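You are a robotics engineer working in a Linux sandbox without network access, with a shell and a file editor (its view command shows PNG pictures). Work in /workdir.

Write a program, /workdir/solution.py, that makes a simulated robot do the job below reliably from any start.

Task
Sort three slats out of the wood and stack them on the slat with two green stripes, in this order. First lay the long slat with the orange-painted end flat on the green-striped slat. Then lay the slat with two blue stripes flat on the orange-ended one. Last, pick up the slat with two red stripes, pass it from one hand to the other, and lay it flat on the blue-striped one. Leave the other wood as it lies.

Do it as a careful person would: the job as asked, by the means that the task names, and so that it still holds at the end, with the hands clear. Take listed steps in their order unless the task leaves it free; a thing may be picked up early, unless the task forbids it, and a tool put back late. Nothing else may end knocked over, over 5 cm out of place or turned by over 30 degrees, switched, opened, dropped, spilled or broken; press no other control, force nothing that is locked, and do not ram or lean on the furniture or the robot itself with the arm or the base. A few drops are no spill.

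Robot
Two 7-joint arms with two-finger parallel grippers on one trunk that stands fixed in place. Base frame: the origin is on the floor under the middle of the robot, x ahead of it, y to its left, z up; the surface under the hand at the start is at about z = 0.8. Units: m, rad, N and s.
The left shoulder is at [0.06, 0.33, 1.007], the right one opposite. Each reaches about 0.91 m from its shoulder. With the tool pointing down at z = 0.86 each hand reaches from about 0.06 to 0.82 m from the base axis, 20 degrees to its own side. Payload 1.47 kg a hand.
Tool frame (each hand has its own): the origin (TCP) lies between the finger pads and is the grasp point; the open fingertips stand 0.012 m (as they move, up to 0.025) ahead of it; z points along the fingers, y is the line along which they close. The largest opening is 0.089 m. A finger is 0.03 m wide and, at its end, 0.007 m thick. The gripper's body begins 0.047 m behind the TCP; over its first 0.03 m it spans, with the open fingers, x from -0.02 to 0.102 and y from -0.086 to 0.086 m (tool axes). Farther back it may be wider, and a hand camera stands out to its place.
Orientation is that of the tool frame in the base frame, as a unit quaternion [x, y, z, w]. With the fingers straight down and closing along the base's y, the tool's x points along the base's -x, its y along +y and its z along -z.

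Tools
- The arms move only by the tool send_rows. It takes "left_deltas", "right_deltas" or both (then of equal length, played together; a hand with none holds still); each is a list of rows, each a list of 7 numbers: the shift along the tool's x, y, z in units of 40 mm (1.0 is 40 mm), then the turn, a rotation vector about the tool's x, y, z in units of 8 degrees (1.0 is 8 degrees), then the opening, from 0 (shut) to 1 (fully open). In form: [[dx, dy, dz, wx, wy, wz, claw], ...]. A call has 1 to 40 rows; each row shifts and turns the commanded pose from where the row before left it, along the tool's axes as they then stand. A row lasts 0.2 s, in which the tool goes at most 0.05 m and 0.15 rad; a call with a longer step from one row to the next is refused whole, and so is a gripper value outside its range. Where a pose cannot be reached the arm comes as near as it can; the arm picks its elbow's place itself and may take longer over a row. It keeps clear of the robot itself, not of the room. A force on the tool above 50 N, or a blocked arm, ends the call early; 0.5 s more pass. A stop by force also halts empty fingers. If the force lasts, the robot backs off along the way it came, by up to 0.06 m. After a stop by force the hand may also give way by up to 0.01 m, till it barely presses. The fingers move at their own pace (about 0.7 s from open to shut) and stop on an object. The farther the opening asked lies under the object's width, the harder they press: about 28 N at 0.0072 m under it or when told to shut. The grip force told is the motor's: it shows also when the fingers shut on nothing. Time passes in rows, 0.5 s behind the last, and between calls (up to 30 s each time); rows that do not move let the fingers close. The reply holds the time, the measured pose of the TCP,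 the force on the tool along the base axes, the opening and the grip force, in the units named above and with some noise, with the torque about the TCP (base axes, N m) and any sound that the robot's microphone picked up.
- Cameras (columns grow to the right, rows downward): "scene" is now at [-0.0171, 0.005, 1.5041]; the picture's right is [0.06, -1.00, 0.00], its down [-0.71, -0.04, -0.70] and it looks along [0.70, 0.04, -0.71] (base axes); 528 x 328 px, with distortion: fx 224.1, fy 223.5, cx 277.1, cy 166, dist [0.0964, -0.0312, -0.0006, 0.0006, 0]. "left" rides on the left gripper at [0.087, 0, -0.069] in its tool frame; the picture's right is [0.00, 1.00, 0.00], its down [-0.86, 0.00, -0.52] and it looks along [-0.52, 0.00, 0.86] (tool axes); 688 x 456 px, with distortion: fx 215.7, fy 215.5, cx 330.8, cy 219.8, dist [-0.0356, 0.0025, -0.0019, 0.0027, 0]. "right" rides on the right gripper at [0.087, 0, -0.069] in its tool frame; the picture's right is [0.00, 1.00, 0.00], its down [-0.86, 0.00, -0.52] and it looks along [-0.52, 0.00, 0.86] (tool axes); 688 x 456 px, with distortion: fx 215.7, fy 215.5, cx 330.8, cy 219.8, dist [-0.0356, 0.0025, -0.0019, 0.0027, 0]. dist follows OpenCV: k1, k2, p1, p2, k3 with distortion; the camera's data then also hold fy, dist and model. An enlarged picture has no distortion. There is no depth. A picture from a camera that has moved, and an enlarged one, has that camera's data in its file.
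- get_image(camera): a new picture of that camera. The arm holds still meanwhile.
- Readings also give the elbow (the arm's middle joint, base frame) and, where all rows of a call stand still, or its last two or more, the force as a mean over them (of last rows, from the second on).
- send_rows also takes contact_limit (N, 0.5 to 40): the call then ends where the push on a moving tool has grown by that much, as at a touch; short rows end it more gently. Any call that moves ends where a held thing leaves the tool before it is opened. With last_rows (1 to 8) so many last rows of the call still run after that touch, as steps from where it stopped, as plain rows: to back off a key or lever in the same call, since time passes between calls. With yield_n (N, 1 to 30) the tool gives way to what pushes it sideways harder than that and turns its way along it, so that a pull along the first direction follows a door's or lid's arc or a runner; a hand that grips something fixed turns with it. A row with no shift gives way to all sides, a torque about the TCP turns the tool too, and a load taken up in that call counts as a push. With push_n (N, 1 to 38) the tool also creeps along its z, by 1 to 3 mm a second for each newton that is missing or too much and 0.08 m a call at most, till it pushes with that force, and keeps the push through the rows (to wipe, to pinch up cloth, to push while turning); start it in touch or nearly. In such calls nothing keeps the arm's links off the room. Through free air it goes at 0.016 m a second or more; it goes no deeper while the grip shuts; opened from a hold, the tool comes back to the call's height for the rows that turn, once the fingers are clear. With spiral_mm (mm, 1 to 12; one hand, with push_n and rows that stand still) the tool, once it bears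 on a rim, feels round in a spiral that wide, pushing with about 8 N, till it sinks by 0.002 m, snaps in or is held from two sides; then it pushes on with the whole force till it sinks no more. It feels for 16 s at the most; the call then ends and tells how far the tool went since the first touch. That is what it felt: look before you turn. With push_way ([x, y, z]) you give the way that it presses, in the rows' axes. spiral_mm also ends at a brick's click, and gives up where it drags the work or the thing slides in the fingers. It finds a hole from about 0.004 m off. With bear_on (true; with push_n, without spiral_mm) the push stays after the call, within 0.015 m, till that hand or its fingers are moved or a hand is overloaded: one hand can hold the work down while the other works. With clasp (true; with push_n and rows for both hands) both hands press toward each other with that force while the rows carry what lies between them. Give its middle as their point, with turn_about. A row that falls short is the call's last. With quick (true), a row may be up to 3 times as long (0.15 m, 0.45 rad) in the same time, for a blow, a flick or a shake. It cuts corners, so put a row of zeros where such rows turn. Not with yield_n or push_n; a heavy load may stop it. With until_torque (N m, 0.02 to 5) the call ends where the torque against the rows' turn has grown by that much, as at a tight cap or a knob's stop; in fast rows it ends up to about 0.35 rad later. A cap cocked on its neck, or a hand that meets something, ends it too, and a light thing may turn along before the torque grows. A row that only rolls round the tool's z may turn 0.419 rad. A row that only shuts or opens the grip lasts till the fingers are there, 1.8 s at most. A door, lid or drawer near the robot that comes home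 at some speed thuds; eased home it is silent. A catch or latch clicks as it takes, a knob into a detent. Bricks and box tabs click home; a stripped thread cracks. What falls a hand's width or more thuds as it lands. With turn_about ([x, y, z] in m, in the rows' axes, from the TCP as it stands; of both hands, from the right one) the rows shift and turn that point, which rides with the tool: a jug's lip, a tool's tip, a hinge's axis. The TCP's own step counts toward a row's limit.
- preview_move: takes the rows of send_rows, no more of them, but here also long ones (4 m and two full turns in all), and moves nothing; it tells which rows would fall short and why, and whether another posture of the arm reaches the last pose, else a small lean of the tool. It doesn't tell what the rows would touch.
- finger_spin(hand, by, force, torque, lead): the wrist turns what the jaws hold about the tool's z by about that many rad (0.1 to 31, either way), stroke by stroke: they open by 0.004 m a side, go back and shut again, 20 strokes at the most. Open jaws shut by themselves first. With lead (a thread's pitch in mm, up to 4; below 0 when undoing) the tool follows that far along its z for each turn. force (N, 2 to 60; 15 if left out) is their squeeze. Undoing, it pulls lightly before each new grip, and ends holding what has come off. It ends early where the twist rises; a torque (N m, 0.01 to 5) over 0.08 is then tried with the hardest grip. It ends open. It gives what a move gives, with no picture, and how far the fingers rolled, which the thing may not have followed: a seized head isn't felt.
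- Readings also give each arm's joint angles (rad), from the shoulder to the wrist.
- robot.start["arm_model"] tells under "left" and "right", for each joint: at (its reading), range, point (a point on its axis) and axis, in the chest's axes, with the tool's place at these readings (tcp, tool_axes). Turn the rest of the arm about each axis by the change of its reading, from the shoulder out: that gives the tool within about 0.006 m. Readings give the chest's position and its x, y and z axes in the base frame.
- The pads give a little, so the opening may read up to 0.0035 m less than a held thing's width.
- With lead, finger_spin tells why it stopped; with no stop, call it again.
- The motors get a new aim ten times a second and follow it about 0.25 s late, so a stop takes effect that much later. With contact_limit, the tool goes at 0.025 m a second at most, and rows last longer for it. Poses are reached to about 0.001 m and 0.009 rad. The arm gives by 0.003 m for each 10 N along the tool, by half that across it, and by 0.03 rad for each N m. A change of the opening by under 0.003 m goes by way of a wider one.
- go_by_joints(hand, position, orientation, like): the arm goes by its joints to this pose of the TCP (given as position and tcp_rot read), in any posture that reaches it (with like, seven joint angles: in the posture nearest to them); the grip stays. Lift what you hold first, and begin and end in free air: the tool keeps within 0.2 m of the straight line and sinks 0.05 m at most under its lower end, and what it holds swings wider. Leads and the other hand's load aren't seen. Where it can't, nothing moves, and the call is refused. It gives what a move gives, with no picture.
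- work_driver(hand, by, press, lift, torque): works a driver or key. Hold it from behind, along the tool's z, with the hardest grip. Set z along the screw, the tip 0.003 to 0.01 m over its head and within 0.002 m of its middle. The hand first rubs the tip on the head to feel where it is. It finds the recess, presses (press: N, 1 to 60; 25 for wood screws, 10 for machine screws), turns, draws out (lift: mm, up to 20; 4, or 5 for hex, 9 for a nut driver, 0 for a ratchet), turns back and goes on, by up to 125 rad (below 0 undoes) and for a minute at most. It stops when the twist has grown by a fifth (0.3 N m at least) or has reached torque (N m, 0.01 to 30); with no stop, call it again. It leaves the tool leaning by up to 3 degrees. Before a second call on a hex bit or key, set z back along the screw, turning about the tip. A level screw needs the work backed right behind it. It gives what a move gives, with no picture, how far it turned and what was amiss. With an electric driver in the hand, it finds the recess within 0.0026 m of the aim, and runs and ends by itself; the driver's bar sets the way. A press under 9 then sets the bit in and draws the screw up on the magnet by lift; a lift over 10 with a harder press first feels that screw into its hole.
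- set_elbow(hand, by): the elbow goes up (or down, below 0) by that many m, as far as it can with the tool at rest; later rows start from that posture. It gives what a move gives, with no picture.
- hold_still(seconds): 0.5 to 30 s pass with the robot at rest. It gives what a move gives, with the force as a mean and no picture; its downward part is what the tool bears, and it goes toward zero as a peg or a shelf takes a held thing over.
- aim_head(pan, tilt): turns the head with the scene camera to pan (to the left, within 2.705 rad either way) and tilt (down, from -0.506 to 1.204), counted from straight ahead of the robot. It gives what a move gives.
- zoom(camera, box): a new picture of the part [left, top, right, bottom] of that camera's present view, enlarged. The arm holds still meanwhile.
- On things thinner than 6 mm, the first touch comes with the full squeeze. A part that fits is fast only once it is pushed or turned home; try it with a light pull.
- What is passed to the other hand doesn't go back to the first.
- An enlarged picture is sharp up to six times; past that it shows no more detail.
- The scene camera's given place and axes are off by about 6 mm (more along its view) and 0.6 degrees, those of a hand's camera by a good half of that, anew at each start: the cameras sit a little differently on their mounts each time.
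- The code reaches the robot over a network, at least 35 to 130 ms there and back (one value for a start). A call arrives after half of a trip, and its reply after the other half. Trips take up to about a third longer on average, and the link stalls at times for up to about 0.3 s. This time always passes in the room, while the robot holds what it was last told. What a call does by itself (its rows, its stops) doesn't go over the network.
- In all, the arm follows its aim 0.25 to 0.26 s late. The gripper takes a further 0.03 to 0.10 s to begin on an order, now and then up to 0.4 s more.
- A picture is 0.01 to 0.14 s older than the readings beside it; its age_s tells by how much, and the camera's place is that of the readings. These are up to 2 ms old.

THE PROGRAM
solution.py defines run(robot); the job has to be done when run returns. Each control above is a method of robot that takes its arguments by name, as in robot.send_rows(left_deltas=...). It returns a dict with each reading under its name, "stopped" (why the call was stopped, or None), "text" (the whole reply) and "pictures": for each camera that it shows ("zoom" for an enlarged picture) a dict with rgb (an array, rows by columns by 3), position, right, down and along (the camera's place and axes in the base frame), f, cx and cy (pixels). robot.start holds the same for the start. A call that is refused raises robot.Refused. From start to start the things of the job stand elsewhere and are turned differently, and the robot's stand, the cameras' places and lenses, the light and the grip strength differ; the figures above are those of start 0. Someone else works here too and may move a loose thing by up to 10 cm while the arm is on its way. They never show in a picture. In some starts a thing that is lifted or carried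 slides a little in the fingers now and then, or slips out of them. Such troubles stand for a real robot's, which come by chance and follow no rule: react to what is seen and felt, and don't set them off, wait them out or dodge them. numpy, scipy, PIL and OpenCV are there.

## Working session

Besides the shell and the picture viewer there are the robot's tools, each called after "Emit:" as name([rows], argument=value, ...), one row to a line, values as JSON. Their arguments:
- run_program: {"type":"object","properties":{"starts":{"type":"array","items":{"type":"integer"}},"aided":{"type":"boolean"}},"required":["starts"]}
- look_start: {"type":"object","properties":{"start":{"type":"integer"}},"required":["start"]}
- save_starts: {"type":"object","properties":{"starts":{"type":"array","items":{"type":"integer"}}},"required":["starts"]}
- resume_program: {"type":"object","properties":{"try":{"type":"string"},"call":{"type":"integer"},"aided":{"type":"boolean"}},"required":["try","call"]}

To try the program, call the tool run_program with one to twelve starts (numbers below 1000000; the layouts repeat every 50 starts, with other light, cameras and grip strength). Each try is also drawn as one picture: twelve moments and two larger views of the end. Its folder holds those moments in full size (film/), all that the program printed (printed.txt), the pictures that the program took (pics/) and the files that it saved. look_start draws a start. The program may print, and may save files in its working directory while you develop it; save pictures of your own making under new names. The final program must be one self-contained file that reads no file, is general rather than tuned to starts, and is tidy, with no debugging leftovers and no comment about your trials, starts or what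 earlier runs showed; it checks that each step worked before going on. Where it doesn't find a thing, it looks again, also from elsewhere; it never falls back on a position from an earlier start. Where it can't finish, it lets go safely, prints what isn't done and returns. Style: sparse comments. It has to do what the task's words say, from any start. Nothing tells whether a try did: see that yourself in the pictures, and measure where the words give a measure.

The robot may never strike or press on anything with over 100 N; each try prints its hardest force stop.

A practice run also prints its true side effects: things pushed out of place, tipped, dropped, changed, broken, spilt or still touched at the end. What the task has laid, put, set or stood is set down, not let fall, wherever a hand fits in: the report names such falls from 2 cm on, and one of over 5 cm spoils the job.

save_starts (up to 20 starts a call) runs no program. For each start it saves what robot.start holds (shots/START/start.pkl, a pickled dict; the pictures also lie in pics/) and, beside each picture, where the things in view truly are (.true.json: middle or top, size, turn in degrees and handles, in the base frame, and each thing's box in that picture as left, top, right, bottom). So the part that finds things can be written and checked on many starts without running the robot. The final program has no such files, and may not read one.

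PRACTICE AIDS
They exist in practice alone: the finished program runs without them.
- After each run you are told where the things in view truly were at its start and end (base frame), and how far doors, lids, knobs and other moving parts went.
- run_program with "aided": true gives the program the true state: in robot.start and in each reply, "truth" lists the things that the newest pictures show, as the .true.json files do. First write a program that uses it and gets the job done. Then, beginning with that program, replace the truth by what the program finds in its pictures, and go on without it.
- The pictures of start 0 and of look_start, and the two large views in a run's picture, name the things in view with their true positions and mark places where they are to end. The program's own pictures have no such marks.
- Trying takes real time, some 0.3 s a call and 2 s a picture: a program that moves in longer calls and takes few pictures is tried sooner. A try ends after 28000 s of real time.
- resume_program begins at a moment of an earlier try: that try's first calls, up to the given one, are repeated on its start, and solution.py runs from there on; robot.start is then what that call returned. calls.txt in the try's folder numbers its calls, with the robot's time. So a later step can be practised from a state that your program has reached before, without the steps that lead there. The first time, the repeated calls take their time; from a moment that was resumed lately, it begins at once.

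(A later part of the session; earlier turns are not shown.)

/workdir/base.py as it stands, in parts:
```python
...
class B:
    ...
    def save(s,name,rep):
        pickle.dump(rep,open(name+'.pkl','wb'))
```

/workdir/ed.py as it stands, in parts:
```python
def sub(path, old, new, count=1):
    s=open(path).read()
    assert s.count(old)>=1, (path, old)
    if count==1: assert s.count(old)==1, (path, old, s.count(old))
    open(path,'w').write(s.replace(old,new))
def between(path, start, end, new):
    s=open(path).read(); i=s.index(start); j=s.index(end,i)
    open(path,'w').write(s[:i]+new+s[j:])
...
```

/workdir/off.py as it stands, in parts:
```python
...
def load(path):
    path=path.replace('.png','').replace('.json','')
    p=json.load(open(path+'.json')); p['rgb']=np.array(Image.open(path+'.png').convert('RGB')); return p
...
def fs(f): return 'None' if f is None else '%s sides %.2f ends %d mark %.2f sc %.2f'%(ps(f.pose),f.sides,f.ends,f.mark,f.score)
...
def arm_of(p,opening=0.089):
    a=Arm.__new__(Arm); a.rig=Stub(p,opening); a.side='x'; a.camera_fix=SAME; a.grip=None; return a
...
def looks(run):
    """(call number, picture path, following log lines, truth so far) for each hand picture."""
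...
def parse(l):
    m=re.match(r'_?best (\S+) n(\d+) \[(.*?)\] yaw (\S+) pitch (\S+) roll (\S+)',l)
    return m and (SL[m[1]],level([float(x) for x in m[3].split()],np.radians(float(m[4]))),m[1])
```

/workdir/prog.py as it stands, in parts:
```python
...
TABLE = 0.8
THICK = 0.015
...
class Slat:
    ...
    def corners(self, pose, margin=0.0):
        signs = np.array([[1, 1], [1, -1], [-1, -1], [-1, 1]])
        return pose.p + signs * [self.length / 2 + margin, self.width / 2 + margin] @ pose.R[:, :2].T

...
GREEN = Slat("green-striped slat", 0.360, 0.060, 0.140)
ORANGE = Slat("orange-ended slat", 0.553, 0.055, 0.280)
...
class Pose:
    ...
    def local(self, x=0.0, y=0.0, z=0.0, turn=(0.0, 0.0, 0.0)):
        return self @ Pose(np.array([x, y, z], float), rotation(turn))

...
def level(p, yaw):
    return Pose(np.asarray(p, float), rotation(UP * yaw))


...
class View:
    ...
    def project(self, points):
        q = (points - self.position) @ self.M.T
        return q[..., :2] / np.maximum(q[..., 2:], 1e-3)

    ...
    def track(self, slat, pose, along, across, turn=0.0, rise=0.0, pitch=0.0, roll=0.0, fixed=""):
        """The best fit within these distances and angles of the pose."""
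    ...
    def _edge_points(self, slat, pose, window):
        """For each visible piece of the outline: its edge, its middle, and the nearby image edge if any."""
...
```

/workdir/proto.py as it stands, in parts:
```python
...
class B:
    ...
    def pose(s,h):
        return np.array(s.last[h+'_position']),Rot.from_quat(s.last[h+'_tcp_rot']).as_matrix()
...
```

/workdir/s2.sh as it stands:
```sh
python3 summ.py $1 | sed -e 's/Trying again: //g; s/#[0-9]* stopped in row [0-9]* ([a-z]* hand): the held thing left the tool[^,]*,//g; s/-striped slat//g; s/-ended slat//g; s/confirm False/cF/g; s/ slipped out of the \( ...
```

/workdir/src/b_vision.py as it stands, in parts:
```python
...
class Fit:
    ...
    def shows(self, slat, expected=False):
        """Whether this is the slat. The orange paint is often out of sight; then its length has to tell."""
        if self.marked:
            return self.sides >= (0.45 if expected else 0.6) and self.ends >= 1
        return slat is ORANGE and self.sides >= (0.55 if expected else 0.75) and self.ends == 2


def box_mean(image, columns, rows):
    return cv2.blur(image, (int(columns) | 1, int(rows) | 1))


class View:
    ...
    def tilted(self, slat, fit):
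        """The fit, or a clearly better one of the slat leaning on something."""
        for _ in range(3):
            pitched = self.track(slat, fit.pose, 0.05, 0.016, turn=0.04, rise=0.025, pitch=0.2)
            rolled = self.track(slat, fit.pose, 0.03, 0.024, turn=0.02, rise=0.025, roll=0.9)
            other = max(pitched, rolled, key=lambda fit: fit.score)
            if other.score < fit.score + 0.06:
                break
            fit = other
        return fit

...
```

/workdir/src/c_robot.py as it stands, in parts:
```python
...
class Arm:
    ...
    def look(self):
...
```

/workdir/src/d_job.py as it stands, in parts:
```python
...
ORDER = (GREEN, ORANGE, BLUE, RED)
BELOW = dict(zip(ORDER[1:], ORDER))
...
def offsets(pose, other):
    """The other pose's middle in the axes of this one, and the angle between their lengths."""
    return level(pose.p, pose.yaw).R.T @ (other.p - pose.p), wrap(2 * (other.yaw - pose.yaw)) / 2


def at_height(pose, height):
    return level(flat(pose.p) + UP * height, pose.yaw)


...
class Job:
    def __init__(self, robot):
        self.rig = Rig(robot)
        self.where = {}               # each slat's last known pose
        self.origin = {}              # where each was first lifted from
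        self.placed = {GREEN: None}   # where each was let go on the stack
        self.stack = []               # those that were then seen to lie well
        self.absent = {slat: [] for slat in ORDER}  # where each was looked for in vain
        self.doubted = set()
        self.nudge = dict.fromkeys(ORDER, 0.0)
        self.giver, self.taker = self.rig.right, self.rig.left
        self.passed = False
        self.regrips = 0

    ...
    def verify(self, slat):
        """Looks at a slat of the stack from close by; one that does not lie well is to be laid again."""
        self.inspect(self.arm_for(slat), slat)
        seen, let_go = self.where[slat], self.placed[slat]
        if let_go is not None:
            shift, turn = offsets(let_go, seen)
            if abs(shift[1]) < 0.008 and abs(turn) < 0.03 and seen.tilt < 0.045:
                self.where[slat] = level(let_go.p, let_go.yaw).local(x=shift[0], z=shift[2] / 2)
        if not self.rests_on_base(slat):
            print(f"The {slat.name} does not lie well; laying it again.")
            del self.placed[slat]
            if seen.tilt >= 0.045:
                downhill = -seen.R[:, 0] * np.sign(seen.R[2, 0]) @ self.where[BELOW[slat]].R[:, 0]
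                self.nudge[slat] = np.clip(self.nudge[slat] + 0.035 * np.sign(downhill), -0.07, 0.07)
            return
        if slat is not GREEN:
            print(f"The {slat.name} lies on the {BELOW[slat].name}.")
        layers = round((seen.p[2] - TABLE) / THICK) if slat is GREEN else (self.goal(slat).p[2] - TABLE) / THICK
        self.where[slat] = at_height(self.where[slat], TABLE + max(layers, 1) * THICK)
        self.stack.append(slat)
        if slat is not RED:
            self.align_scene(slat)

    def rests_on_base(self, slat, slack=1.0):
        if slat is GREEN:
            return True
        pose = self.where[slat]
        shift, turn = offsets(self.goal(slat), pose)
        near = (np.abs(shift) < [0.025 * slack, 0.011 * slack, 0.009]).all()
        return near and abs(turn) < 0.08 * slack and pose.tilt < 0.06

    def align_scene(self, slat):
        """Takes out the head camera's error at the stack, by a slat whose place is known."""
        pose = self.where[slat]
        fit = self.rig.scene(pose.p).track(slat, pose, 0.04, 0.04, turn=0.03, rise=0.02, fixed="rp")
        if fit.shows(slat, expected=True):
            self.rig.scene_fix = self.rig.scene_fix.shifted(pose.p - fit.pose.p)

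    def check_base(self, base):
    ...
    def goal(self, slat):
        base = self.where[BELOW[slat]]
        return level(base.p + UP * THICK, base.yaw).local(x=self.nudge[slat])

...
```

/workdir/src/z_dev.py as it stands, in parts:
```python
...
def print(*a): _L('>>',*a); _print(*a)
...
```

Emit:
run_program(starts=[12,13,14,15,16,17,18,19,20,21,22,23], aided=true)

```text
start 12: the program ran to its end; ended at 316 s after 145 calls; force stops 0; side effects: none; picture: runs/016_start12/film.png
truly, at the start (base frame, m): orange-ended slat middle [0.757, 0.393, 0.853], turned 25.0 degrees; green-marked slat middle [0.428, -0.093, 0.807], turned -109.0 degrees; blue-marked slat middle [0.764, -0.382, 0.807], turned -67.0 degrees; red-marked slat middle [0.822, -0.341, 0.807], turned -67.0 degrees; wooden slat middle [0.616, 0.356, 0.822], turned 17.0 degrees; wooden slat middle [0.612, 0.262, 0.807], turned 26.0 degrees; green-ended offcut middle [0.622, 0.201, 0.835], turned -96.0 degrees; wooden slat middle [0.612, 0.498, 0.808], turned -7.0 degrees; wooden slat middle [0.642, 0.11, 0.816], turned -112.0 degrees; wooden slat middle [0.739, 0.354, 0.839], turned 21.0 degrees; white-ended offcut middle [0.654, 0.513, 0.823], turned -98.0 degrees; wooden slat middle [0.568, 0.563, 0.808], turned -7.0 degrees; wooden slat middle [0.624, 0.621, 0.808], turned -6.0 degrees; wooden slat middle [0.815, 0.394, 0.807], turned -10.0 degrees
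truly, at the end (base frame, m): orange-ended slat middle [0.43, -0.091, 0.822], turned 71.0 degrees; green-marked slat middle [0.428, -0.093, 0.807], turned -109.0 degrees; blue-marked slat middle [0.432, -0.09, 0.837], turned -110.0 degrees; red-marked slat middle [0.432, -0.089, 0.852], turned -110.0 degrees; wooden slat middle [0.568, 0.563, 0.808], turned -7.0 degrees; wooden slat middle [0.624, 0.621, 0.808], turned -6.0 degrees; wooden slat middle [0.612, 0.498, 0.808], turned -7.0 degrees; white-ended offcut middle [0.654, 0.513, 0.823], turned -98.0 degrees
The orange-ended slat lies on the green-striped slat.
Trying again: the blue-striped slat slipped out of the right hand.
The blue-striped slat lies on the orange-ended slat.
The red-striped slat has passed from the right hand to the left.
The red-striped slat lies on the blue-striped slat.

start 13: the program ran to its end; ended at 267 s after 123 calls; force stops 0; side effects: none; picture: runs/016_start13/film.png
truly, at the start (base frame, m): orange-ended slat middle [0.707, 0.443, 0.853], turned 25.0 degrees; green-marked slat middle [0.394, -0.027, 0.807], turned 101.0 degrees; blue-marked slat middle [0.714, -0.332, 0.807], turned -67.0 degrees; red-marked slat middle [0.772, -0.291, 0.807], turned -67.0 degrees; wooden offcut middle [0.523, 0.388, 0.807], turned 16.0 degrees; wooden slat middle [0.566, 0.406, 0.822], turned 17.0 degrees; green-ended offcut middle [0.572, 0.251, 0.835], turned -96.0 degrees; wooden slat middle [0.562, 0.312, 0.807], turned 26.0 degrees; wooden slat middle [0.592, 0.16, 0.816], turned -112.0 degrees; wooden slat middle [0.689, 0.404, 0.839], turned 21.0 degrees; wooden slat middle [0.562, 0.548, 0.808], turned -7.0 degrees; white-ended offcut middle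 [0.604, 0.563, 0.823], turned -98.0 degrees; wooden slat middle [0.518, 0.613, 0.808], turned -7.0 degrees; wooden slat middle [0.765, 0.444, 0.807], turned -10.0 degrees; wooden slat middle [0.574, 0.671, 0.808], turned -6.0 degrees; wooden offcut middle [0.801, 0.344, 0.807], turned 13.0 degrees
truly, at the end (base frame, m): orange-ended slat middle [0.393, -0.031, 0.822], turned 101.0 degrees; green-marked slat middle [0.394, -0.027, 0.807], turned 101.0 degrees; blue-marked slat middle [0.393, -0.028, 0.837], turned -79.0 degrees; red-marked slat middle [0.392, -0.029, 0.852], turned -79.0 degrees; wooden slat middle [0.518, 0.613, 0.808], turned -7.0 degrees; wooden slat middle [0.562, 0.548, 0.808], turned -7.0 degrees; wooden slat middle [0.574, 0.671, 0.808], turned -6.0 degrees; white-ended offcut middle [0.604, 0.563, 0.823], turned -98.0 degrees; wooden slat middle [0.566, 0.406, 0.822], turned 17.0 degrees; wood crumb middle [0.634, -0.539, 0.802], turned -68.0 degrees; wood crumb middle [0.653, -0.594, 0.802], turned 63.0 degrees
The orange-ended slat lies on the green-striped slat.
The blue-striped slat lies on the orange-ended slat.
The red-striped slat has passed from the right hand to the left.
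The red-striped slat lies on the blue-striped slat.

start 14: the program ran to its end; ended at 272 s after 129 calls; force stops 0; side effects: none; picture: runs/016_start14/film.png
truly, at the start (base frame, m): orange-ended slat middle [0.707, 0.343, 0.853], turned 25.0 degrees; green-marked slat middle [0.359, -0.233, 0.807], turned 86.0 degrees; blue-marked slat middle [0.714, -0.432, 0.807], turned -67.0 degrees; red-marked slat middle [0.772, -0.391, 0.807], turned -67.0 degrees; wooden slat middle [0.518, 0.513, 0.808], turned -7.0 degrees; wooden slat middle [0.574, 0.571, 0.808], turned -6.0 degrees; wooden slat middle [0.562, 0.448, 0.808], turned -7.0 degrees; white-ended offcut middle [0.604, 0.463, 0.823], turned -98.0 degrees; blue-ended offcut middle [0.678, -0.075, 0.807], turned 22.0 degrees; wooden offcut middle [0.694, -0.12, 0.807], turned 23.0 degrees; wooden slat middle [0.582, 0.855, 0.829], turned -172.0 degrees; wooden slat middle [0.592, 0.06, 0.816], turned -112.0 degrees; wooden slat middle [0.544, 0.898, 0.829], turned -172.0 degrees; wooden slat middle [0.586, 0.872, 0.83], turned -172.0 degrees; wooden slat middle [0.747, -0.142, 0.822], turned -69.0 degrees; wooden slat middle [0.566, 0.306, 0.822], turned 17.0 degrees
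truly, at the end (base frame, m): orange-ended slat middle [0.36, -0.224, 0.822], turned 86.0 degrees; green-marked slat middle [0.359, -0.233, 0.807], turned 86.0 degrees; blue-marked slat middle [0.359, -0.226, 0.837], turned -94.0 degrees; red-marked slat middle [0.358, -0.229, 0.852], turned -94.0 degrees; wooden slat middle [0.518, 0.513, 0.808], turned -7.0 degrees; wooden slat middle [0.574, 0.571, 0.808], turned -6.0 degrees; wooden slat middle [0.562, 0.448, 0.808], turned -7.0 degrees; white-ended offcut middle [0.604, 0.463, 0.823], turned -98.0 degrees; wood crumb middle [0.634, -0.639, 0.802], turned -68.0 degrees; wooden slat middle [0.582, 0.855, 0.829], turned -172.0 degrees
The orange-ended slat lies on the green-striped slat.
The blue-striped slat lies on the orange-ended slat.
The red-striped slat has passed from the right hand to the left.
The red-striped slat lies on the blue-striped slat.

start 15: the program ran to its end; ended at 309 s after 145 calls; force stops 0; side effects: none; picture: runs/016_start15/film.png
truly, at the start (base frame, m): orange-ended slat middle [0.757, 0.393, 0.853], turned 25.0 degrees; green-marked slat middle [0.423, -0.162, 0.807], turned -108.0 degrees; blue-marked slat middle [0.764, -0.382, 0.807], turned -67.0 degrees; red-marked slat middle [0.822, -0.341, 0.807], turned -67.0 degrees; wooden slat middle [0.568, 0.563, 0.808], turned -7.0 degrees; wooden slat middle [0.624, 0.621, 0.808], turned -6.0 degrees; wooden slat middle [0.612, 0.498, 0.808], turned -7.0 degrees; white-ended offcut middle [0.654, 0.513, 0.823], turned -98.0 degrees; wooden offcut middle [0.573, 0.338, 0.807], turned 16.0 degrees; wooden slat middle [0.616, 0.356, 0.822], turned 17.0 degrees; wooden slat middle [0.642, 0.11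, 0.816], turned -112.0 degrees
truly, at the end (base frame, m): orange-ended slat middle [0.428, -0.159, 0.822], turned 73.0 degrees; green-marked slat middle [0.423, -0.162, 0.807], turned -108.0 degrees; blue-marked slat middle [0.428, -0.163, 0.837], turned -107.0 degrees; red-marked slat middle [0.43, -0.164, 0.852], turned -107.0 degrees; wooden slat middle [0.568, 0.563, 0.808], turned -7.0 degrees; wooden slat middle [0.624, 0.621, 0.808], turned -6.0 degrees; wooden slat middle [0.612, 0.498, 0.808], turned -7.0 degrees; white-ended offcut middle [0.654, 0.513, 0.823], turned -98.0 degrees
The orange-ended slat lies on the green-striped slat.
Trying again: the blue-striped slat slipped out of the right hand.
The blue-striped slat lies on the orange-ended slat.
The red-striped slat has passed from the right hand to the left.
The red-striped slat lies on the blue-striped slat.

start 16: the program ran to its end; ended at 414 s after 197 calls; force stops 0; side effects: none; picture: runs/016_start16/film.png
truly, at the start (base frame, m): orange-ended slat middle [0.707, 0.343, 0.853], turned 25.0 degrees; green-marked slat middle [0.431, -0.119, 0.807], turned -93.0 degrees; blue-marked slat middle [0.714, -0.432, 0.807], turned -67.0 degrees; red-marked slat middle [0.772, -0.391, 0.807], turned -67.0 degrees; wooden slat middle [0.518, 0.513, 0.808], turned -7.0 degrees; blue-ended offcut middle [0.678, -0.075, 0.807], turned 22.0 degrees; wooden offcut middle [0.694, -0.12, 0.807], turned 23.0 degrees; wooden slat middle [0.574, 0.571, 0.808], turned -6.0 degrees; wooden slat middle [0.592, 0.06, 0.816], turned -112.0 degrees; wooden slat middle [0.747, -0.142, 0.822], turned -69.0 degrees; wooden slat middle [0.562, 0.448, 0.808], turned -7.0 degrees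; white-ended offcut middle [0.604, 0.463, 0.823], turned -98.0 degrees; green-ended offcut middle [0.572, 0.151, 0.835], turned -96.0 degrees; wooden slat middle [0.582, 0.855, 0.829], turned -172.0 degrees; wooden slat middle [0.544, 0.898, 0.829], turned -172.0 degrees; wooden slat middle [0.586, 0.872, 0.83], turned -172.0 degrees
truly, at the end (base frame, m): orange-ended slat middle [0.43, -0.117, 0.822], turned 87.0 degrees; green-marked slat middle [0.431, -0.119, 0.807], turned -93.0 degrees; blue-marked slat middle [0.431, -0.111, 0.837], turned -93.0 degrees; red-marked slat middle [0.432, -0.111, 0.852], turned -93.0 degrees; wooden slat middle [0.518, 0.513, 0.808], turned -7.0 degrees; wooden slat middle [0.574, 0.571, 0.808], turned -6.0 degrees; wooden slat middle [0.562, 0.448, 0.808], turned -7.0 degrees; white-ended offcut middle [0.604, 0.463, 0.823], turned -98.0 degrees; wood crumb middle [0.634, -0.639, 0.802], turned -68.0 degrees
The orange-ended slat lies on the green-striped slat.
Trying again: the blue-striped slat slipped out of the right hand.
The blue-striped slat slid in the fingers; taking a new grip.
The blue-striped slat slid in the fingers; taking a new grip.
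The blue-striped slat lies on the orange-ended slat.
Trying again: the red-striped slat slipped out of the right hand.
The red-striped slat has passed from the right hand to the left.
The red-striped slat lies on the blue-striped slat.

start 17: the program ran to its end; ended at 285 s after 133 calls; force stops 0; side effects: none; picture: runs/016_start17/film.png
truly, at the start (base frame, m): orange-ended slat middle [0.757, 0.393, 0.853], turned 25.0 degrees; green-marked slat middle [0.473, -0.138, 0.807], turned 87.0 degrees; blue-marked slat middle [0.764, -0.382, 0.807], turned -67.0 degrees; red-marked slat middle [0.822, -0.341, 0.807], turned -67.0 degrees; wooden offcut middle [0.573, 0.338, 0.807], turned 16.0 degrees; wooden slat middle [0.616, 0.356, 0.822], turned 17.0 degrees; wooden slat middle [0.612, 0.262, 0.807], turned 26.0 degrees; green-ended offcut middle [0.622, 0.201, 0.835], turned -96.0 degrees; wooden slat middle [0.612, 0.498, 0.808], turned -7.0 degrees; wooden slat middle [0.739, 0.354, 0.839], turned 21.0 degrees; white-ended offcut middle [0.654, 0.513, 0.823], turned -98.0 degrees; wooden slat middle [0.642, 0.11, 0.816], turned -112.0 degrees; wooden slat middle [0.568, 0.563, 0.808], turned -7.0 degrees; wooden slat middle [0.624, 0.621, 0.808], turned -6.0 degrees; wooden slat middle [0.815, 0.394, 0.807], turned -10.0 degrees; wooden offcut middle [0.851, 0.294, 0.807], turned 13.0 degrees
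truly, at the end (base frame, m): orange-ended slat middle [0.47, -0.142, 0.822], turned 87.0 degrees; green-marked slat middle [0.473, -0.138, 0.807], turned 87.0 degrees; blue-marked slat middle [0.471, -0.137, 0.837], turned -93.0 degrees; red-marked slat middle [0.472, -0.138, 0.852], turned -92.0 degrees; wooden slat middle [0.568, 0.563, 0.808], turned -7.0 degrees; wooden slat middle [0.624, 0.621, 0.808], turned -6.0 degrees; wooden slat middle [0.612, 0.498, 0.808], turned -7.0 degrees; white-ended offcut middle [0.654, 0.513, 0.823], turned -98.0 degrees
The orange-ended slat lies on the green-striped slat.
The blue-striped slat lies on the orange-ended slat.
The red-striped slat has passed from the right hand to the left.
The red-striped slat lies on the blue-striped slat.

start 18: the program ran to its end; ended at 279 s after 125 calls; force stops 0; side effects: none; picture: runs/016_start18/film.png
truly, at the start (base frame, m): orange-ended slat middle [0.707, 0.443, 0.853], turned 25.0 degrees; green-marked slat middle [0.368, -0.136, 0.807], turned 101.0 degrees; blue-marked slat middle [0.714, -0.332, 0.807], turned -67.0 degrees; red-marked slat middle [0.772, -0.291, 0.807], turned -67.0 degrees; wooden slat middle [0.518, 0.613, 0.808], turned -7.0 degrees; wooden slat middle [0.592, 0.16, 0.816], turned -112.0 degrees; blue-ended offcut middle [0.678, 0.025, 0.807], turned 22.0 degrees; wooden slat middle [0.574, 0.671, 0.808], turned -6.0 degrees; wooden slat middle [0.562, 0.548, 0.808], turned -7.0 degrees; wooden offcut middle [0.694, -0.02, 0.807], turned 23.0 degrees; white-ended offcut middle [0.604, 0.563, 0.823], turned -98.0 degrees; green-ended offcut middle [0.572, 0.252, 0.835], turned -96.0 degrees; wooden slat middle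 [0.747, -0.042, 0.822], turned -69.0 degrees; wooden offcut middle [0.523, 0.388, 0.807], turned 16.0 degrees; wooden slat middle [0.566, 0.406, 0.822], turned 17.0 degrees
truly, at the end (base frame, m): orange-ended slat middle [0.374, -0.146, 0.822], turned -79.0 degrees; green-marked slat middle [0.368, -0.136, 0.807], turned 102.0 degrees; blue-marked slat middle [0.374, -0.144, 0.837], turned -79.0 degrees; red-marked slat middle [0.374, -0.144, 0.852], turned -79.0 degrees; wooden slat middle [0.518, 0.613, 0.808], turned -7.0 degrees; wooden slat middle [0.562, 0.548, 0.808], turned -7.0 degrees; wooden slat middle [0.574, 0.671, 0.808], turned -6.0 degrees; white-ended offcut middle [0.604, 0.563, 0.823], turned -98.0 degrees; wooden offcut middle [0.523, 0.388, 0.807], turned 16.0 degrees; wooden slat middle [0.566, 0.406, 0.822], turned 17.0 degrees; wood crumb middle [0.634, -0.538, 0.802], turned -68.0 degrees; wood crumb middle [0.654, -0.594, 0.802], turned 63.0 degrees
The orange-ended slat lies on the green-striped slat.
The blue-striped slat lies on the orange-ended slat.
The red-striped slat has passed from the right hand to the left.
The red-striped slat lies on the blue-striped slat.

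start 19: the program ran to its end; ended at 267 s after 122 calls; force stops 0; side effects: none; picture: runs/016_start19/film.png
truly, at the start (base frame, m): orange-ended slat middle [0.657, 0.343, 0.853], turned 25.0 degrees; green-marked slat middle [0.288, -0.17, 0.807], turned 93.0 degrees; blue-marked slat middle [0.664, -0.432, 0.807], turned -67.0 degrees; red-marked slat middle [0.722, -0.391, 0.807], turned -67.0 degrees; green-ended offcut middle [0.522, 0.152, 0.835], turned -96.0 degrees; wooden slat middle [0.512, 0.213, 0.807], turned 26.0 degrees; wooden slat middle [0.542, 0.06, 0.816], turned -112.0 degrees; wooden slat middle [0.516, 0.306, 0.822], turned 17.0 degrees; wooden slat middle [0.639, 0.304, 0.839], turned 21.0 degrees; wooden slat middle [0.512, 0.448, 0.808], turned -7.0 degrees; blue-ended offcut middle [0.628, -0.075, 0.807], turned 22.0 degrees; white-ended offcut middle [0.554, 0.463, 0.823], turned -98.0 degrees; wooden offcut middle [0.751, 0.244, 0.807], turned 13.0 degrees; wooden slat middle [0.715, 0.344, 0.807], turned -10.0 degrees; wooden slat middle [0.764, 0.022, 0.834], turned -67.0 degrees; wooden offcut middle [0.644, -0.12, 0.807], turned 23.0 degrees
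truly, at the end (base frame, m): orange-ended slat middle [0.285, -0.16, 0.822], turned -87.0 degrees; green-marked slat middle [0.288, -0.17, 0.807], turned 93.0 degrees; blue-marked slat middle [0.285, -0.157, 0.837], turned -87.0 degrees; red-marked slat middle [0.284, -0.158, 0.852], turned -87.0 degrees; wooden slat middle [0.468, 0.513, 0.808], turned -7.0 degrees; wooden slat middle [0.524, 0.571, 0.808], turned -6.0 degrees; wooden slat middle [0.512, 0.448, 0.808], turned -7.0 degrees; white-ended offcut middle [0.554, 0.463, 0.823], turned -98.0 degrees; wood crumb middle [0.584, -0.638, 0.802], turned -68.0 degrees; wood crumb middle [0.604, -0.694, 0.802], turned 63.0 degrees; wooden slat middle [0.532, 0.855, 0.829], turned -172.0 degrees; wood crumb middle [0.622, -0.66, 0.802], turned -65.0 degrees; wooden slat middle [0.494, 0.898, 0.829], turned -172.0 degrees; wooden slat middle [0.536, 0.872, 0.83], turned -172.0 degrees; wood crumb middle [0.646, -0.639, 0.802], turned -40.0 degrees; wooden slat middle [0.516, 0.306, 0.822], turned 17.0 degrees
The orange-ended slat lies on the green-striped slat.
The blue-striped slat lies on the orange-ended slat.
The red-striped slat has passed from the right hand to the left.
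The red-striped slat lies on the blue-striped slat.

start 20: the program ran to its end; ended at 454 s after 193 calls; force stops 0; side effects: none; picture: runs/016_start20/film.png
truly, at the start (base frame, m): orange-ended slat middle [0.707, 0.393, 0.853], turned 25.0 degrees; green-marked slat middle [0.362, -0.119, 0.807], turned 106.0 degrees; blue-marked slat middle [0.714, -0.382, 0.807], turned -67.0 degrees; red-marked slat middle [0.772, -0.341, 0.807], turned -67.0 degrees; wooden slat middle [0.518, 0.563, 0.808], turned -7.0 degrees; wooden slat middle [0.574, 0.621, 0.808], turned -6.0 degrees; wooden offcut middle [0.694, -0.07, 0.807], turned 23.0 degrees; blue-ended offcut middle [0.678, -0.025, 0.807], turned 22.0 degrees; wooden slat middle [0.562, 0.498, 0.808], turned -7.0 degrees; wooden slat middle [0.592, 0.11, 0.816], turned -112.0 degrees; white-ended offcut middle [0.604, 0.513, 0.823], turned -98.0 degrees; wooden slat middle [0.747, -0.092, 0.822], turned -69.0 degrees; green-ended offcut middle [0.572, 0.201, 0.835], turned -96.0 degrees; wooden offcut middle [0.523, 0.338, 0.807], turned 16.0 degrees; wooden slat middle [0.566, 0.356, 0.822], turned 17.0 degrees; wooden slat middle [0.582, 0.905, 0.829], turned -172.0 degrees
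truly, at the end (base frame, m): orange-ended slat middle [0.377, -0.15, 0.822], turned -73.0 degrees; green-marked slat middle [0.362, -0.119, 0.807], turned 106.0 degrees; blue-marked slat middle [0.377, -0.15, 0.837], turned -73.0 degrees; red-marked slat middle [0.378, -0.149, 0.852], turned -73.0 degrees; wooden slat middle [0.518, 0.563, 0.808], turned -7.0 degrees; wooden slat middle [0.574, 0.621, 0.808], turned -6.0 degrees; wooden slat middle [0.562, 0.498, 0.808], turned -7.0 degrees; white-ended offcut middle [0.604, 0.513, 0.823], turned -98.0 degrees; wood crumb middle [0.634, -0.589, 0.802], turned -68.0 degrees; wooden offcut middle [0.523, 0.338, 0.807], turned 16.0 degrees; wooden slat middle [0.566, 0.356, 0.822], turned 17.0 degrees
The orange-ended slat does not lie well; laying it again.
The orange-ended slat slid in the fingers; taking a new grip.
The orange-ended slat slid in the fingers; taking a new grip.
The orange-ended slat lies on the green-striped slat.
The blue-striped slat lies on the orange-ended slat.
The red-striped slat has passed from the right hand to the left.
The red-striped slat lies on the blue-striped slat.

start 21: the program ran to its end; ended at 578 s after 229 calls; force stops 0; side effects: none; picture: runs/016_start21/film.png
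truly, at the start (base frame, m): orange-ended slat middle [0.657, 0.343, 0.853], turned 25.0 degrees; green-marked slat middle [0.293, -0.231, 0.807], turned -80.0 degrees; blue-marked slat middle [0.664, -0.432, 0.807], turned -67.0 degrees; red-marked slat middle [0.722, -0.391, 0.807], turned -67.0 degrees; wooden slat middle [0.468, 0.513, 0.808], turned -7.0 degrees; blue-ended offcut middle [0.628, -0.075, 0.807], turned 22.0 degrees; wooden offcut middle [0.644, -0.12, 0.807], turned 23.0 degrees; wooden slat middle [0.524, 0.571, 0.808], turned -6.0 degrees; wooden slat middle [0.542, 0.06, 0.816], turned -112.0 degrees; wooden slat middle [0.697, -0.142, 0.822], turned -69.0 degrees; wooden slat middle [0.512, 0.448, 0.808], turned -7.0 degrees; white-ended offcut middle [0.554, 0.463, 0.823], turned -98.0 degrees; green-ended offcut middle [0.522, 0.151, 0.835], turned -96.0 degrees; wooden slat middle [0.532, 0.855, 0.829], turned -172.0 degrees; wooden slat middle [0.536, 0.872, 0.83], turned -172.0 degrees; wooden slat middle [0.494, 0.898, 0.829], turned -172.0 degrees
truly, at the end (base frame, m): orange-ended slat middle [0.304, -0.265, 0.822], turned -80.0 degrees; green-marked slat middle [0.293, -0.231, 0.807], turned -80.0 degrees; blue-marked slat middle [0.304, -0.265, 0.837], turned -80.0 degrees; red-marked slat middle [0.311, -0.298, 0.852], turned -80.0 degrees; wooden slat middle [0.468, 0.513, 0.808], turned -7.0 degrees; wooden slat middle [0.524, 0.571, 0.808], turned -6.0 degrees; wooden slat middle [0.512, 0.448, 0.808], turned -7.0 degrees; white-ended offcut middle [0.554, 0.463, 0.823], turned -98.0 degrees; wood crumb middle [0.584, -0.639, 0.802], turned -68.0 degrees; wood crumb middle [0.603, -0.694, 0.802], turned 63.0 degrees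; wooden slat middle [0.532, 0.855, 0.829], turned -172.0 degrees; wood crumb middle [0.622, -0.66, 0.802], turned -65.0 degrees; wooden slat middle [0.494, 0.898, 0.829], turned -172.0 degrees; wooden slat middle [0.536, 0.872, 0.83], turned -172.0 degrees; wood crumb middle [0.646, -0.639, 0.802], turned -40.0 degrees; wooden slat middle [0.516, 0.306, 0.822], turned 17.0 degrees
The orange-ended slat does not lie well; laying it again.
The orange-ended slat slid in the fingers; taking a new grip.
The orange-ended slat slid in the fingers; taking a new grip.
The orange-ended slat lies on the green-striped slat.
The blue-striped slat lies on the orange-ended slat.
The red-striped slat has passed from the right hand to the left.
The red-striped slat does not lie well; laying it again.
The red-striped slat lies on the blue-striped slat.

start 22: the program ran to its end; ended at 280 s after 125 calls; force stops 0; side effects: none; picture: runs/016_start22/film.png
truly, at the start (base frame, m): orange-ended slat middle [0.757, 0.343, 0.853], turned 25.0 degrees; green-marked slat middle [0.417, -0.199, 0.807], turned 110.0 degrees; blue-marked slat middle [0.764, -0.432, 0.807], turned -67.0 degrees; red-marked slat middle [0.822, -0.391, 0.807], turned -67.0 degrees; wooden slat middle [0.642, 0.06, 0.816], turned -112.0 degrees; wooden slat middle [0.568, 0.513, 0.808], turned -7.0 degrees; blue-ended offcut middle [0.728, -0.075, 0.807], turned 22.0 degrees; wooden offcut middle [0.744, -0.12, 0.807], turned 23.0 degrees; green-ended offcut middle [0.622, 0.152, 0.835], turned -96.0 degrees; wooden slat middle [0.624, 0.571, 0.808], turned -6.0 degrees; wooden slat middle [0.797, -0.142, 0.822], turned -69.0 degrees; wooden slat middle [0.612, 0.448, 0.808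], turned -7.0 degrees; white-ended offcut middle [0.654, 0.463, 0.823], turned -98.0 degrees; wooden slat middle [0.612, 0.213, 0.807], turned 26.0 degrees; wooden slat middle [0.632, 0.855, 0.829], turned -172.0 degrees; wooden slat middle [0.594, 0.898, 0.829], turned -172.0 degrees
truly, at the end (base frame, m): orange-ended slat middle [0.42, -0.196, 0.822], turned -69.0 degrees; green-marked slat middle [0.417, -0.199, 0.807], turned 111.0 degrees; blue-marked slat middle [0.421, -0.198, 0.837], turned -69.0 degrees; red-marked slat middle [0.42, -0.198, 0.852], turned -69.0 degrees; wooden slat middle [0.568, 0.513, 0.808], turned -7.0 degrees; wooden slat middle [0.624, 0.571, 0.808], turned -6.0 degrees; wooden slat middle [0.612, 0.448, 0.808], turned -7.0 degrees
The orange-ended slat lies on the green-striped slat.
The blue-striped slat lies on the orange-ended slat.
The red-striped slat has passed from the right hand to the left.
The red-striped slat lies on the blue-striped slat.

start 23: the program ran to its end; ended at 266 s after 123 calls; force stops 0; side effects: none; picture: runs/016_start23/film.png
truly, at the start (base frame, m): orange-ended slat middle [0.707, 0.443, 0.853], turned 25.0 degrees; green-marked slat middle [0.389, -0.071, 0.807], turned 96.0 degrees; blue-marked slat middle [0.714, -0.332, 0.807], turned -67.0 degrees; red-marked slat middle [0.772, -0.291, 0.807], turned -67.0 degrees; wooden offcut middle [0.694, -0.02, 0.807], turned 23.0 degrees; blue-ended offcut middle [0.678, 0.025, 0.807], turned 22.0 degrees; wooden slat middle [0.518, 0.613, 0.808], turned -7.0 degrees; wooden slat middle [0.747, -0.042, 0.822], turned -69.0 degrees; wooden slat middle [0.592, 0.16, 0.816], turned -112.0 degrees; wooden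 slat middle [0.574, 0.671, 0.808], turned -6.0 degrees; wooden slat middle [0.562, 0.548, 0.808], turned -7.0 degrees; white-ended offcut middle [0.604, 0.563, 0.823], turned -98.0 degrees; green-ended offcut middle [0.572, 0.251, 0.835], turned -96.0 degrees; wooden slat middle [0.837, -0.126, 0.807], turned -77.0 degrees; wooden slat middle [0.566, 0.406, 0.822], turned 17.0 degrees; wooden slat middle [0.814, 0.122, 0.834], turned -67.0 degrees
truly, at the end (base frame, m): orange-ended slat middle [0.383, -0.075, 0.822], turned 96.0 degrees; green-marked slat middle [0.389, -0.071, 0.807], turned 96.0 degrees; blue-marked slat middle [0.384, -0.073, 0.837], turned -84.0 degrees; red-marked slat middle [0.384, -0.074, 0.852], turned -84.0 degrees; wooden slat middle [0.518, 0.613, 0.808], turned -7.0 degrees; wooden slat middle [0.562, 0.548, 0.808], turned -7.0 degrees; wooden slat middle [0.574, 0.671, 0.808], turned -6.0 degrees; white-ended offcut middle [0.604, 0.563, 0.823], turned -98.0 degrees; wooden slat middle [0.566, 0.406, 0.822], turned 17.0 degrees; wood crumb middle [0.634, -0.539, 0.802], turned -68.0 degrees; wood crumb middle [0.653, -0.594, 0.802], turned 63.0 degrees
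The orange-ended slat lies on the green-striped slat.
The blue-striped slat lies on the orange-ended slat.
The red-striped slat has passed from the right hand to the left.
The red-striped slat lies on the blue-striped slat.
```

```bash
cd /workdir && sh s2.sh 016 330; for s in 20 21; do grep -B9 "does not lie well" runs/016_start$s/log.txt | cut -c1-140 | grep -v get_image; echo; done
```

```text
016_start12 qmax [0.8 0.7 0.4 2.2] elb 3 | drag40,  #62 the blue FELL r, drag60, d5.9
016_start13 qmax [0.8 0.8 0.9 2.8] elb 2 | drag40, drag40
016_start14 qmax [1.1 0.8 0.5 2.8] elb 7 | drag40, drag40
016_start15 qmax [0.8 0.7 0.5 2.3] elb 2 | drag40, d3.6,  #67 the blue FELL r, drag60
016_start16 qmax [0.7 0.9 0.5 2.6] elb 7 | drag40, #63 the blue FELL r, d7.2, #80 The blue slid in the fingers; taking a new grip., d8.4, #99 The blue slid in the fingers; taking a new grip., drag40,  #156 the red FELL r
016_start17 qmax [3.  2.8 1.7 2. ] elb 9 | drag40, drag60
016_start18 qmax [0.8 1.1 0.5 2.7] elb 4 | drag40, drag40
016_start19 qmax [0.6 0.9 0.6 2.6] elb 2 | drag50, drag40
016_start20 qmax [1.  0.8 0.5 2.6] elb 3 | #36 The orange does not lie well; laying it again., d6.4, #54 The orange slid in the fingers; taking a new grip., d6.2, #73 The orange slid in the fingers; taking a new grip., drag40, drag40
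016_start21 qmax [1.1 1.  0.7 2.9] elb 11 | #35 The orange does not lie well; laying it again., d7.8, #56 The orange slid in the fingers; taking a new grip., d8.8, #77 The orange slid in the fingers; taking a new grip., drag40, drag40, #198 The red does not lie well; laying it again.
016_start22 qmax [0.7 1.1 0.6 2.8] elb 5 | drag40, drag60
016_start23 qmax [0.9 0.8 0.8 2.7] elb 3 | drag40, d9.0, d9.0, d8.2, drag40
best orange n117 [ 0.3643 -0.119   0.8295] yaw 106.2 pitch 0.0 roll 0.0 sides 0.53 ends 2 mark 0.00 sc 1.53
best orange n441 [ 0.3661 -0.1253  0.8296] yaw 105.8 pitch 1.6 roll 0.4 sides 0.53 ends 2 mark 0.00 sc 1.53
best orange n399 [ 0.3648 -0.1208  0.8295] yaw 106.1 pitch 0.5 roll 0.5 sides 0.53 ends 2 mark 0.00 sc 1.53
best orange n1683 [ 0.3654 -0.1229  0.8295] yaw 106.0 pitch 1.0 roll 0.5 sides 0.53 ends 2 mark 0.00 sc 1.53
best orange n441 [ 0.3657 -0.1237  0.8295] yaw 105.9 pitch 1.2 roll 0.8 sides 0.58 ends 2 mark 0.00 sc 1.55
best orange n399 [ 0.3675 -0.1301  0.8314] yaw 105.7 pitch 2.6 roll 6.7 sides 0.84 ends 2 mark 0.00 sc 1.50
best orange n1197 [ 0.3643 -0.1198  0.8293] yaw 106.2 pitch 0.2 roll 5.6 sides 0.84 ends 2 mark 0.00 sc 1.59
best orange n441 [ 0.3644 -0.1201  0.8294] yaw 106.1 pitch 0.3 roll 5.4 sides 0.84 ends 2 mark 0.00 sc 1.59
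best orange n399 [ 0.3649 -0.1209  0.8295] yaw 106.1 pitch 0.5 roll 0.4 sides 0.53 ends 2 mark 0.00 sc 1.53
>> The orange-ended slat does not lie well; laying it again.

set_down [ 0.2973 -0.2277  0.8314] yaw 100.1 pitch 0.2 roll 0.0
  #35 left 89.6 15 [0.2949, -0.2289, 1.0818] F [-0.4, 0.3, -0.8] op 0.0888 q [0.8, 0.6, 0.7, 1.0, -0.4, 1.7, 1.5]  
  #36 set_elbow 90.7 [0.2952, -0.2292, 1.0814] q [0.9, 0.6, 0.4, 1.0, -0.2, 1.6, 1.5] swivel 0.23 
best orange n117 [ 0.2941 -0.2264  0.8303] yaw 100.0 pitch -0.0 roll 0.0 sides 0.16 ends 2 mark 0.00 sc 1.44
best orange n441 [ 0.2947 -0.2304  0.8307] yaw 99.8 pitch 1.0 roll 1.3 sides 0.37 ends 2 mark 0.00 sc 1.51
best orange n399 [ 0.2952 -0.2334  0.8317] yaw 99.7 pitch 1.5 roll 6.3 sides 0.58 ends 2 mark 0.00 sc 1.52
best orange n441 [ 0.2954 -0.2339  0.832 ] yaw 99.7 pitch 1.8 roll 6.9 sides 0.58 ends 2 mark 0.00 sc 1.51
best orange n399 [ 0.2954 -0.2339  0.832 ] yaw 99.7 pitch 1.8 roll 6.9 sides 0.58 ends 2 mark 0.00 sc 1.51
>> The orange-ended slat does not lie well; laying it again.
--
  #197 left 510.5 5 [0.292, -0.2016, 0.9258] F [0.0, -0.7, -0.5] op 0.0887 q [0.7, 0.2, 0.4, 2.1, 0.1, 0.4, 2.8]  
set_down [ 0.3031 -0.2616  0.8618] yaw -80.1 pitch 0.2 roll -0.0
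  #198 left 514.2 16 [0.2873, -0.2652, 1.0516] F [-0.1, 1.4, -0.5] op 0.0887 q [1.0, 0.7, 0.5, 0.8, -0.4, 1.7, 1.5]  
best red-st n99 [ 0.2998 -0.2623  0.8612] yaw -80.5 pitch -0.0 roll -0.0 sides 0.85 ends 2 mark 1.00 sc 1.84
best red-st n405 [ 0.3004 -0.2676  0.86  ] yaw -80.9 pitch -2.1 roll -1.1 sides 1.00 ends 2 mark 1.00 sc 1.96
best red-st n513 [ 0.2999 -0.2658  0.8584] yaw -80.8 pitch -1.3 roll -5.2 sides 1.00 ends 2 mark 0.99 sc 1.97
best red-st n405 [ 0.2997 -0.2644  0.8584] yaw -80.6 pitch -0.7 roll -4.7 sides 1.00 ends 2 mark 0.98 sc 1.98
best red-st n513 [ 0.2999 -0.266   0.8585] yaw -80.8 pitch -1.4 roll -4.7 sides 1.00 ends 2 mark 0.99 sc 1.98
>> The red-striped slat does not lie well; laying it again.
```

```bash
cd /workdir && cat > t_draw.py <<'EOF'
from off import *
import sys
def draw(v,slat,pose,k=3,box=None):
    im=(np.exp(v.log)-12).clip(0,255).astype(np.uint8)
    P=v.project(slat.corners(pose,0.03)); x0,y0=np.maximum(P.min(0),0).astype(int); x1,y1=P.max(0).astype(int)
    im=cv2.resize(im[y0:y1,x0:x1],None,fx=k,fy=k,interpolation=cv2.INTER_CUBIC)
    f=lambda p:tuple(((v.project(p)-[x0,y0]+.5)*k-.5).round().astype(int).tolist())
    for axis,sign,spot,point,pixel in v._edge_points(slat,pose,0.003):
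        cv2.circle(im,f(pose.p+pose.R@spot),2,(0,255,0),-1)
        if point is not None: cv2.circle(im,f(point),1,(255,0,0),-1)
    return im
if __name__=='__main__':
    ims=[]
    for run,n in (('016_start21',37),('016_start20',37),('016_start21',199)):
        x=[x for x in looks('runs/'+run) if x[0]>=n][0]
        slat,g,key=parse(x[2][0]); v=arm_of(load(x[1])).look(); tr=x[3][key]
        f=v.track(slat,g,.01,.01,fixed='rp'); print(x[1],fs(f),tr)
        ims.append(draw(v,slat,f.pose))
    W=max(i.shape[1] for i in ims)
    Image.fromarray(np.vstack([np.pad(i,((0,4),(0,W-i.shape[1]),(0,0))) for i in ims])).save('m.png')
EOF
python3 t_draw.py
```

```text
runs/016_start21/pics/047_left.png [ 0.295  -0.213   0.8435] yaw 100.3 pitch 0.0 roll 0.0 sides 0.84 ends 1 mark 0.00 sc 1.31 (array([ 0.297, -0.227,  0.822]), -80.0, 0.0, [0.815, 0.83])
runs/016_start20/pics/048_left.png [ 0.3645 -0.1195  0.8278] yaw 106.1 pitch 0.0 roll 0.0 sides 0.53 ends 2 mark 0.00 sc 1.53 (array([ 0.367, -0.119,  0.822]), -74.0, 0.0, [0.815, 0.83])
runs/016_start21/pics/229_left.png [ 0.3    -0.2616  0.8586] yaw -80.2 pitch -0.0 roll -0.0 sides 1.00 ends 1 mark 1.00 sc 1.79 (array([ 0.303, -0.263,  0.852]), -80.0, 0.0, [0.845, 0.86])
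```

View /workdir/m.png

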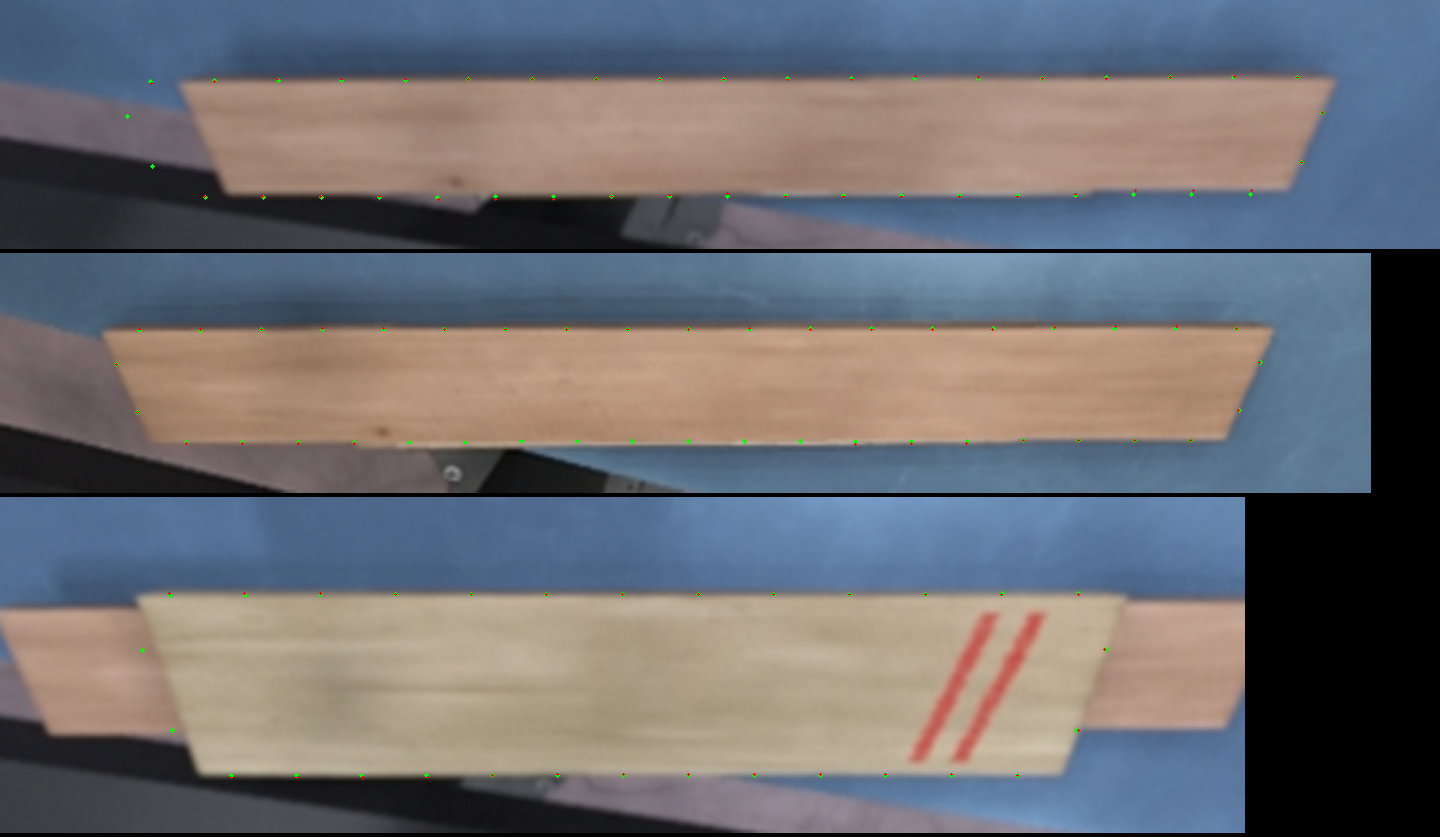

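```bash
cd /workdir && cat > e5.py <<'EOF'
from ed import *
between(B,'''        if self.marked:
            return self.sides >=''','''def box_mean''','''        if self.marked:
            return self.ends >= 1 and (self.sides >= 0.6 or expected and self.score > 1.4)
        return slat is ORANGE and self.ends == 2 and (self.sides >= 0.75 or expected and self.score > 1.25)


''')
sub(B,'''            if other.score < fit.score + 0.06:
''','''            if other.score < fit.score + (0.16 if max(fit.pose.tilt, 0.02) < 0.03 < other.pose.tilt < 0.15 else 0.06):
''')
between(D,'''        if let_go is not None:''','''        self.stack.append(slat)''','''        if slat is GREEN:
            height = TABLE + THICK if seen.p[2] < TABLE + 1.9 * THICK else seen.p[2]
        else:
            shift, turn = offsets(let_go, seen)
            if abs(shift[1]) < 0.008 and abs(turn) < 0.03 and seen.tilt < 0.15:
                self.where[slat] = level(let_go.p, let_go.yaw).local(x=shift[0], z=shift[2] / 2)
            if not self.rests_on_base(slat):
                print(f"The {slat.name} does not lie well; laying it again.")
                del self.placed[slat]
                return
            print(f"The {slat.name} lies on the {BELOW[slat].name}.")
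            height = self.goal(slat).p[2]
        self.where[slat] = at_height(self.where[slat], height)
''')
sub(D,'''        self.nudge = dict.fromkeys(ORDER, 0.0)
''','')
sub(D,'''base.yaw).local(x=self.nudge[slat])''','''base.yaw)''')
EOF
python3 e5.py; cat ed.py; grep -n -A22 "def verify" src/d_job.py; grep -n -B1 -A8 "def shows" src/b_vision.py
```

```text
def sub(path, old, new, count=1):
    s=open(path).read()
    assert s.count(old)>=1, (path, old)
    if count==1: assert s.count(old)==1, (path, old, s.count(old))
    open(path,'w').write(s.replace(old,new))
def between(path, start, end, new):
    s=open(path).read(); i=s.index(start); j=s.index(end,i)
    open(path,'w').write(s[:i]+new+s[j:])
A,B,C,D,Z='src/a_head.py','src/b_vision.py','src/c_robot.py','src/d_job.py','src/z_dev.py'
163:    def verify(self, slat):
164-        """Looks at a slat of the stack from close by; one that does not lie well is to be laid again."""
165-        self.inspect(self.arm_for(slat), slat)
166-        seen, let_go = self.where[slat], self.placed[slat]
167-        if slat is GREEN:
168-            height = TABLE + THICK if seen.p[2] < TABLE + 1.9 * THICK else seen.p[2]
169-        else:
170-            shift, turn = offsets(let_go, seen)
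171-            if abs(shift[1]) < 0.008 and abs(turn) < 0.03 and seen.tilt < 0.15:
172-                self.where[slat] = level(let_go.p, let_go.yaw).local(x=shift[0], z=shift[2] / 2)
173-            if not self.rests_on_base(slat):
174-                print(f"The {slat.name} does not lie well; laying it again.")
175-                del self.placed[slat]
176-                return
177-            print(f"The {slat.name} lies on the {BELOW[slat].name}.")
178-            height = self.goal(slat).p[2]
179-        self.where[slat] = at_height(self.where[slat], height)
180-        self.stack.append(slat)
181-        if slat is not RED:
182-            self.align_scene(slat)
183-
184-    def rests_on_base(self, slat, slack=1.0):
185-        if slat is GREEN:
14-
15:    def shows(self, slat, expected=False):
16-        """Whether this is the slat. The orange paint is often out of sight; then its length has to tell."""
17-        if self.marked:
18-            return self.ends >= 1 and (self.sides >= 0.6 or expected and self.score > 1.4)
19-        return slat is ORANGE and self.ends == 2 and (self.sides >= 0.75 or expected and self.score > 1.25)
20-
21-
22-def box_mean(image, columns, rows):
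23-    return cv2.blur(image, (int(columns) | 1, int(rows) | 1))
```

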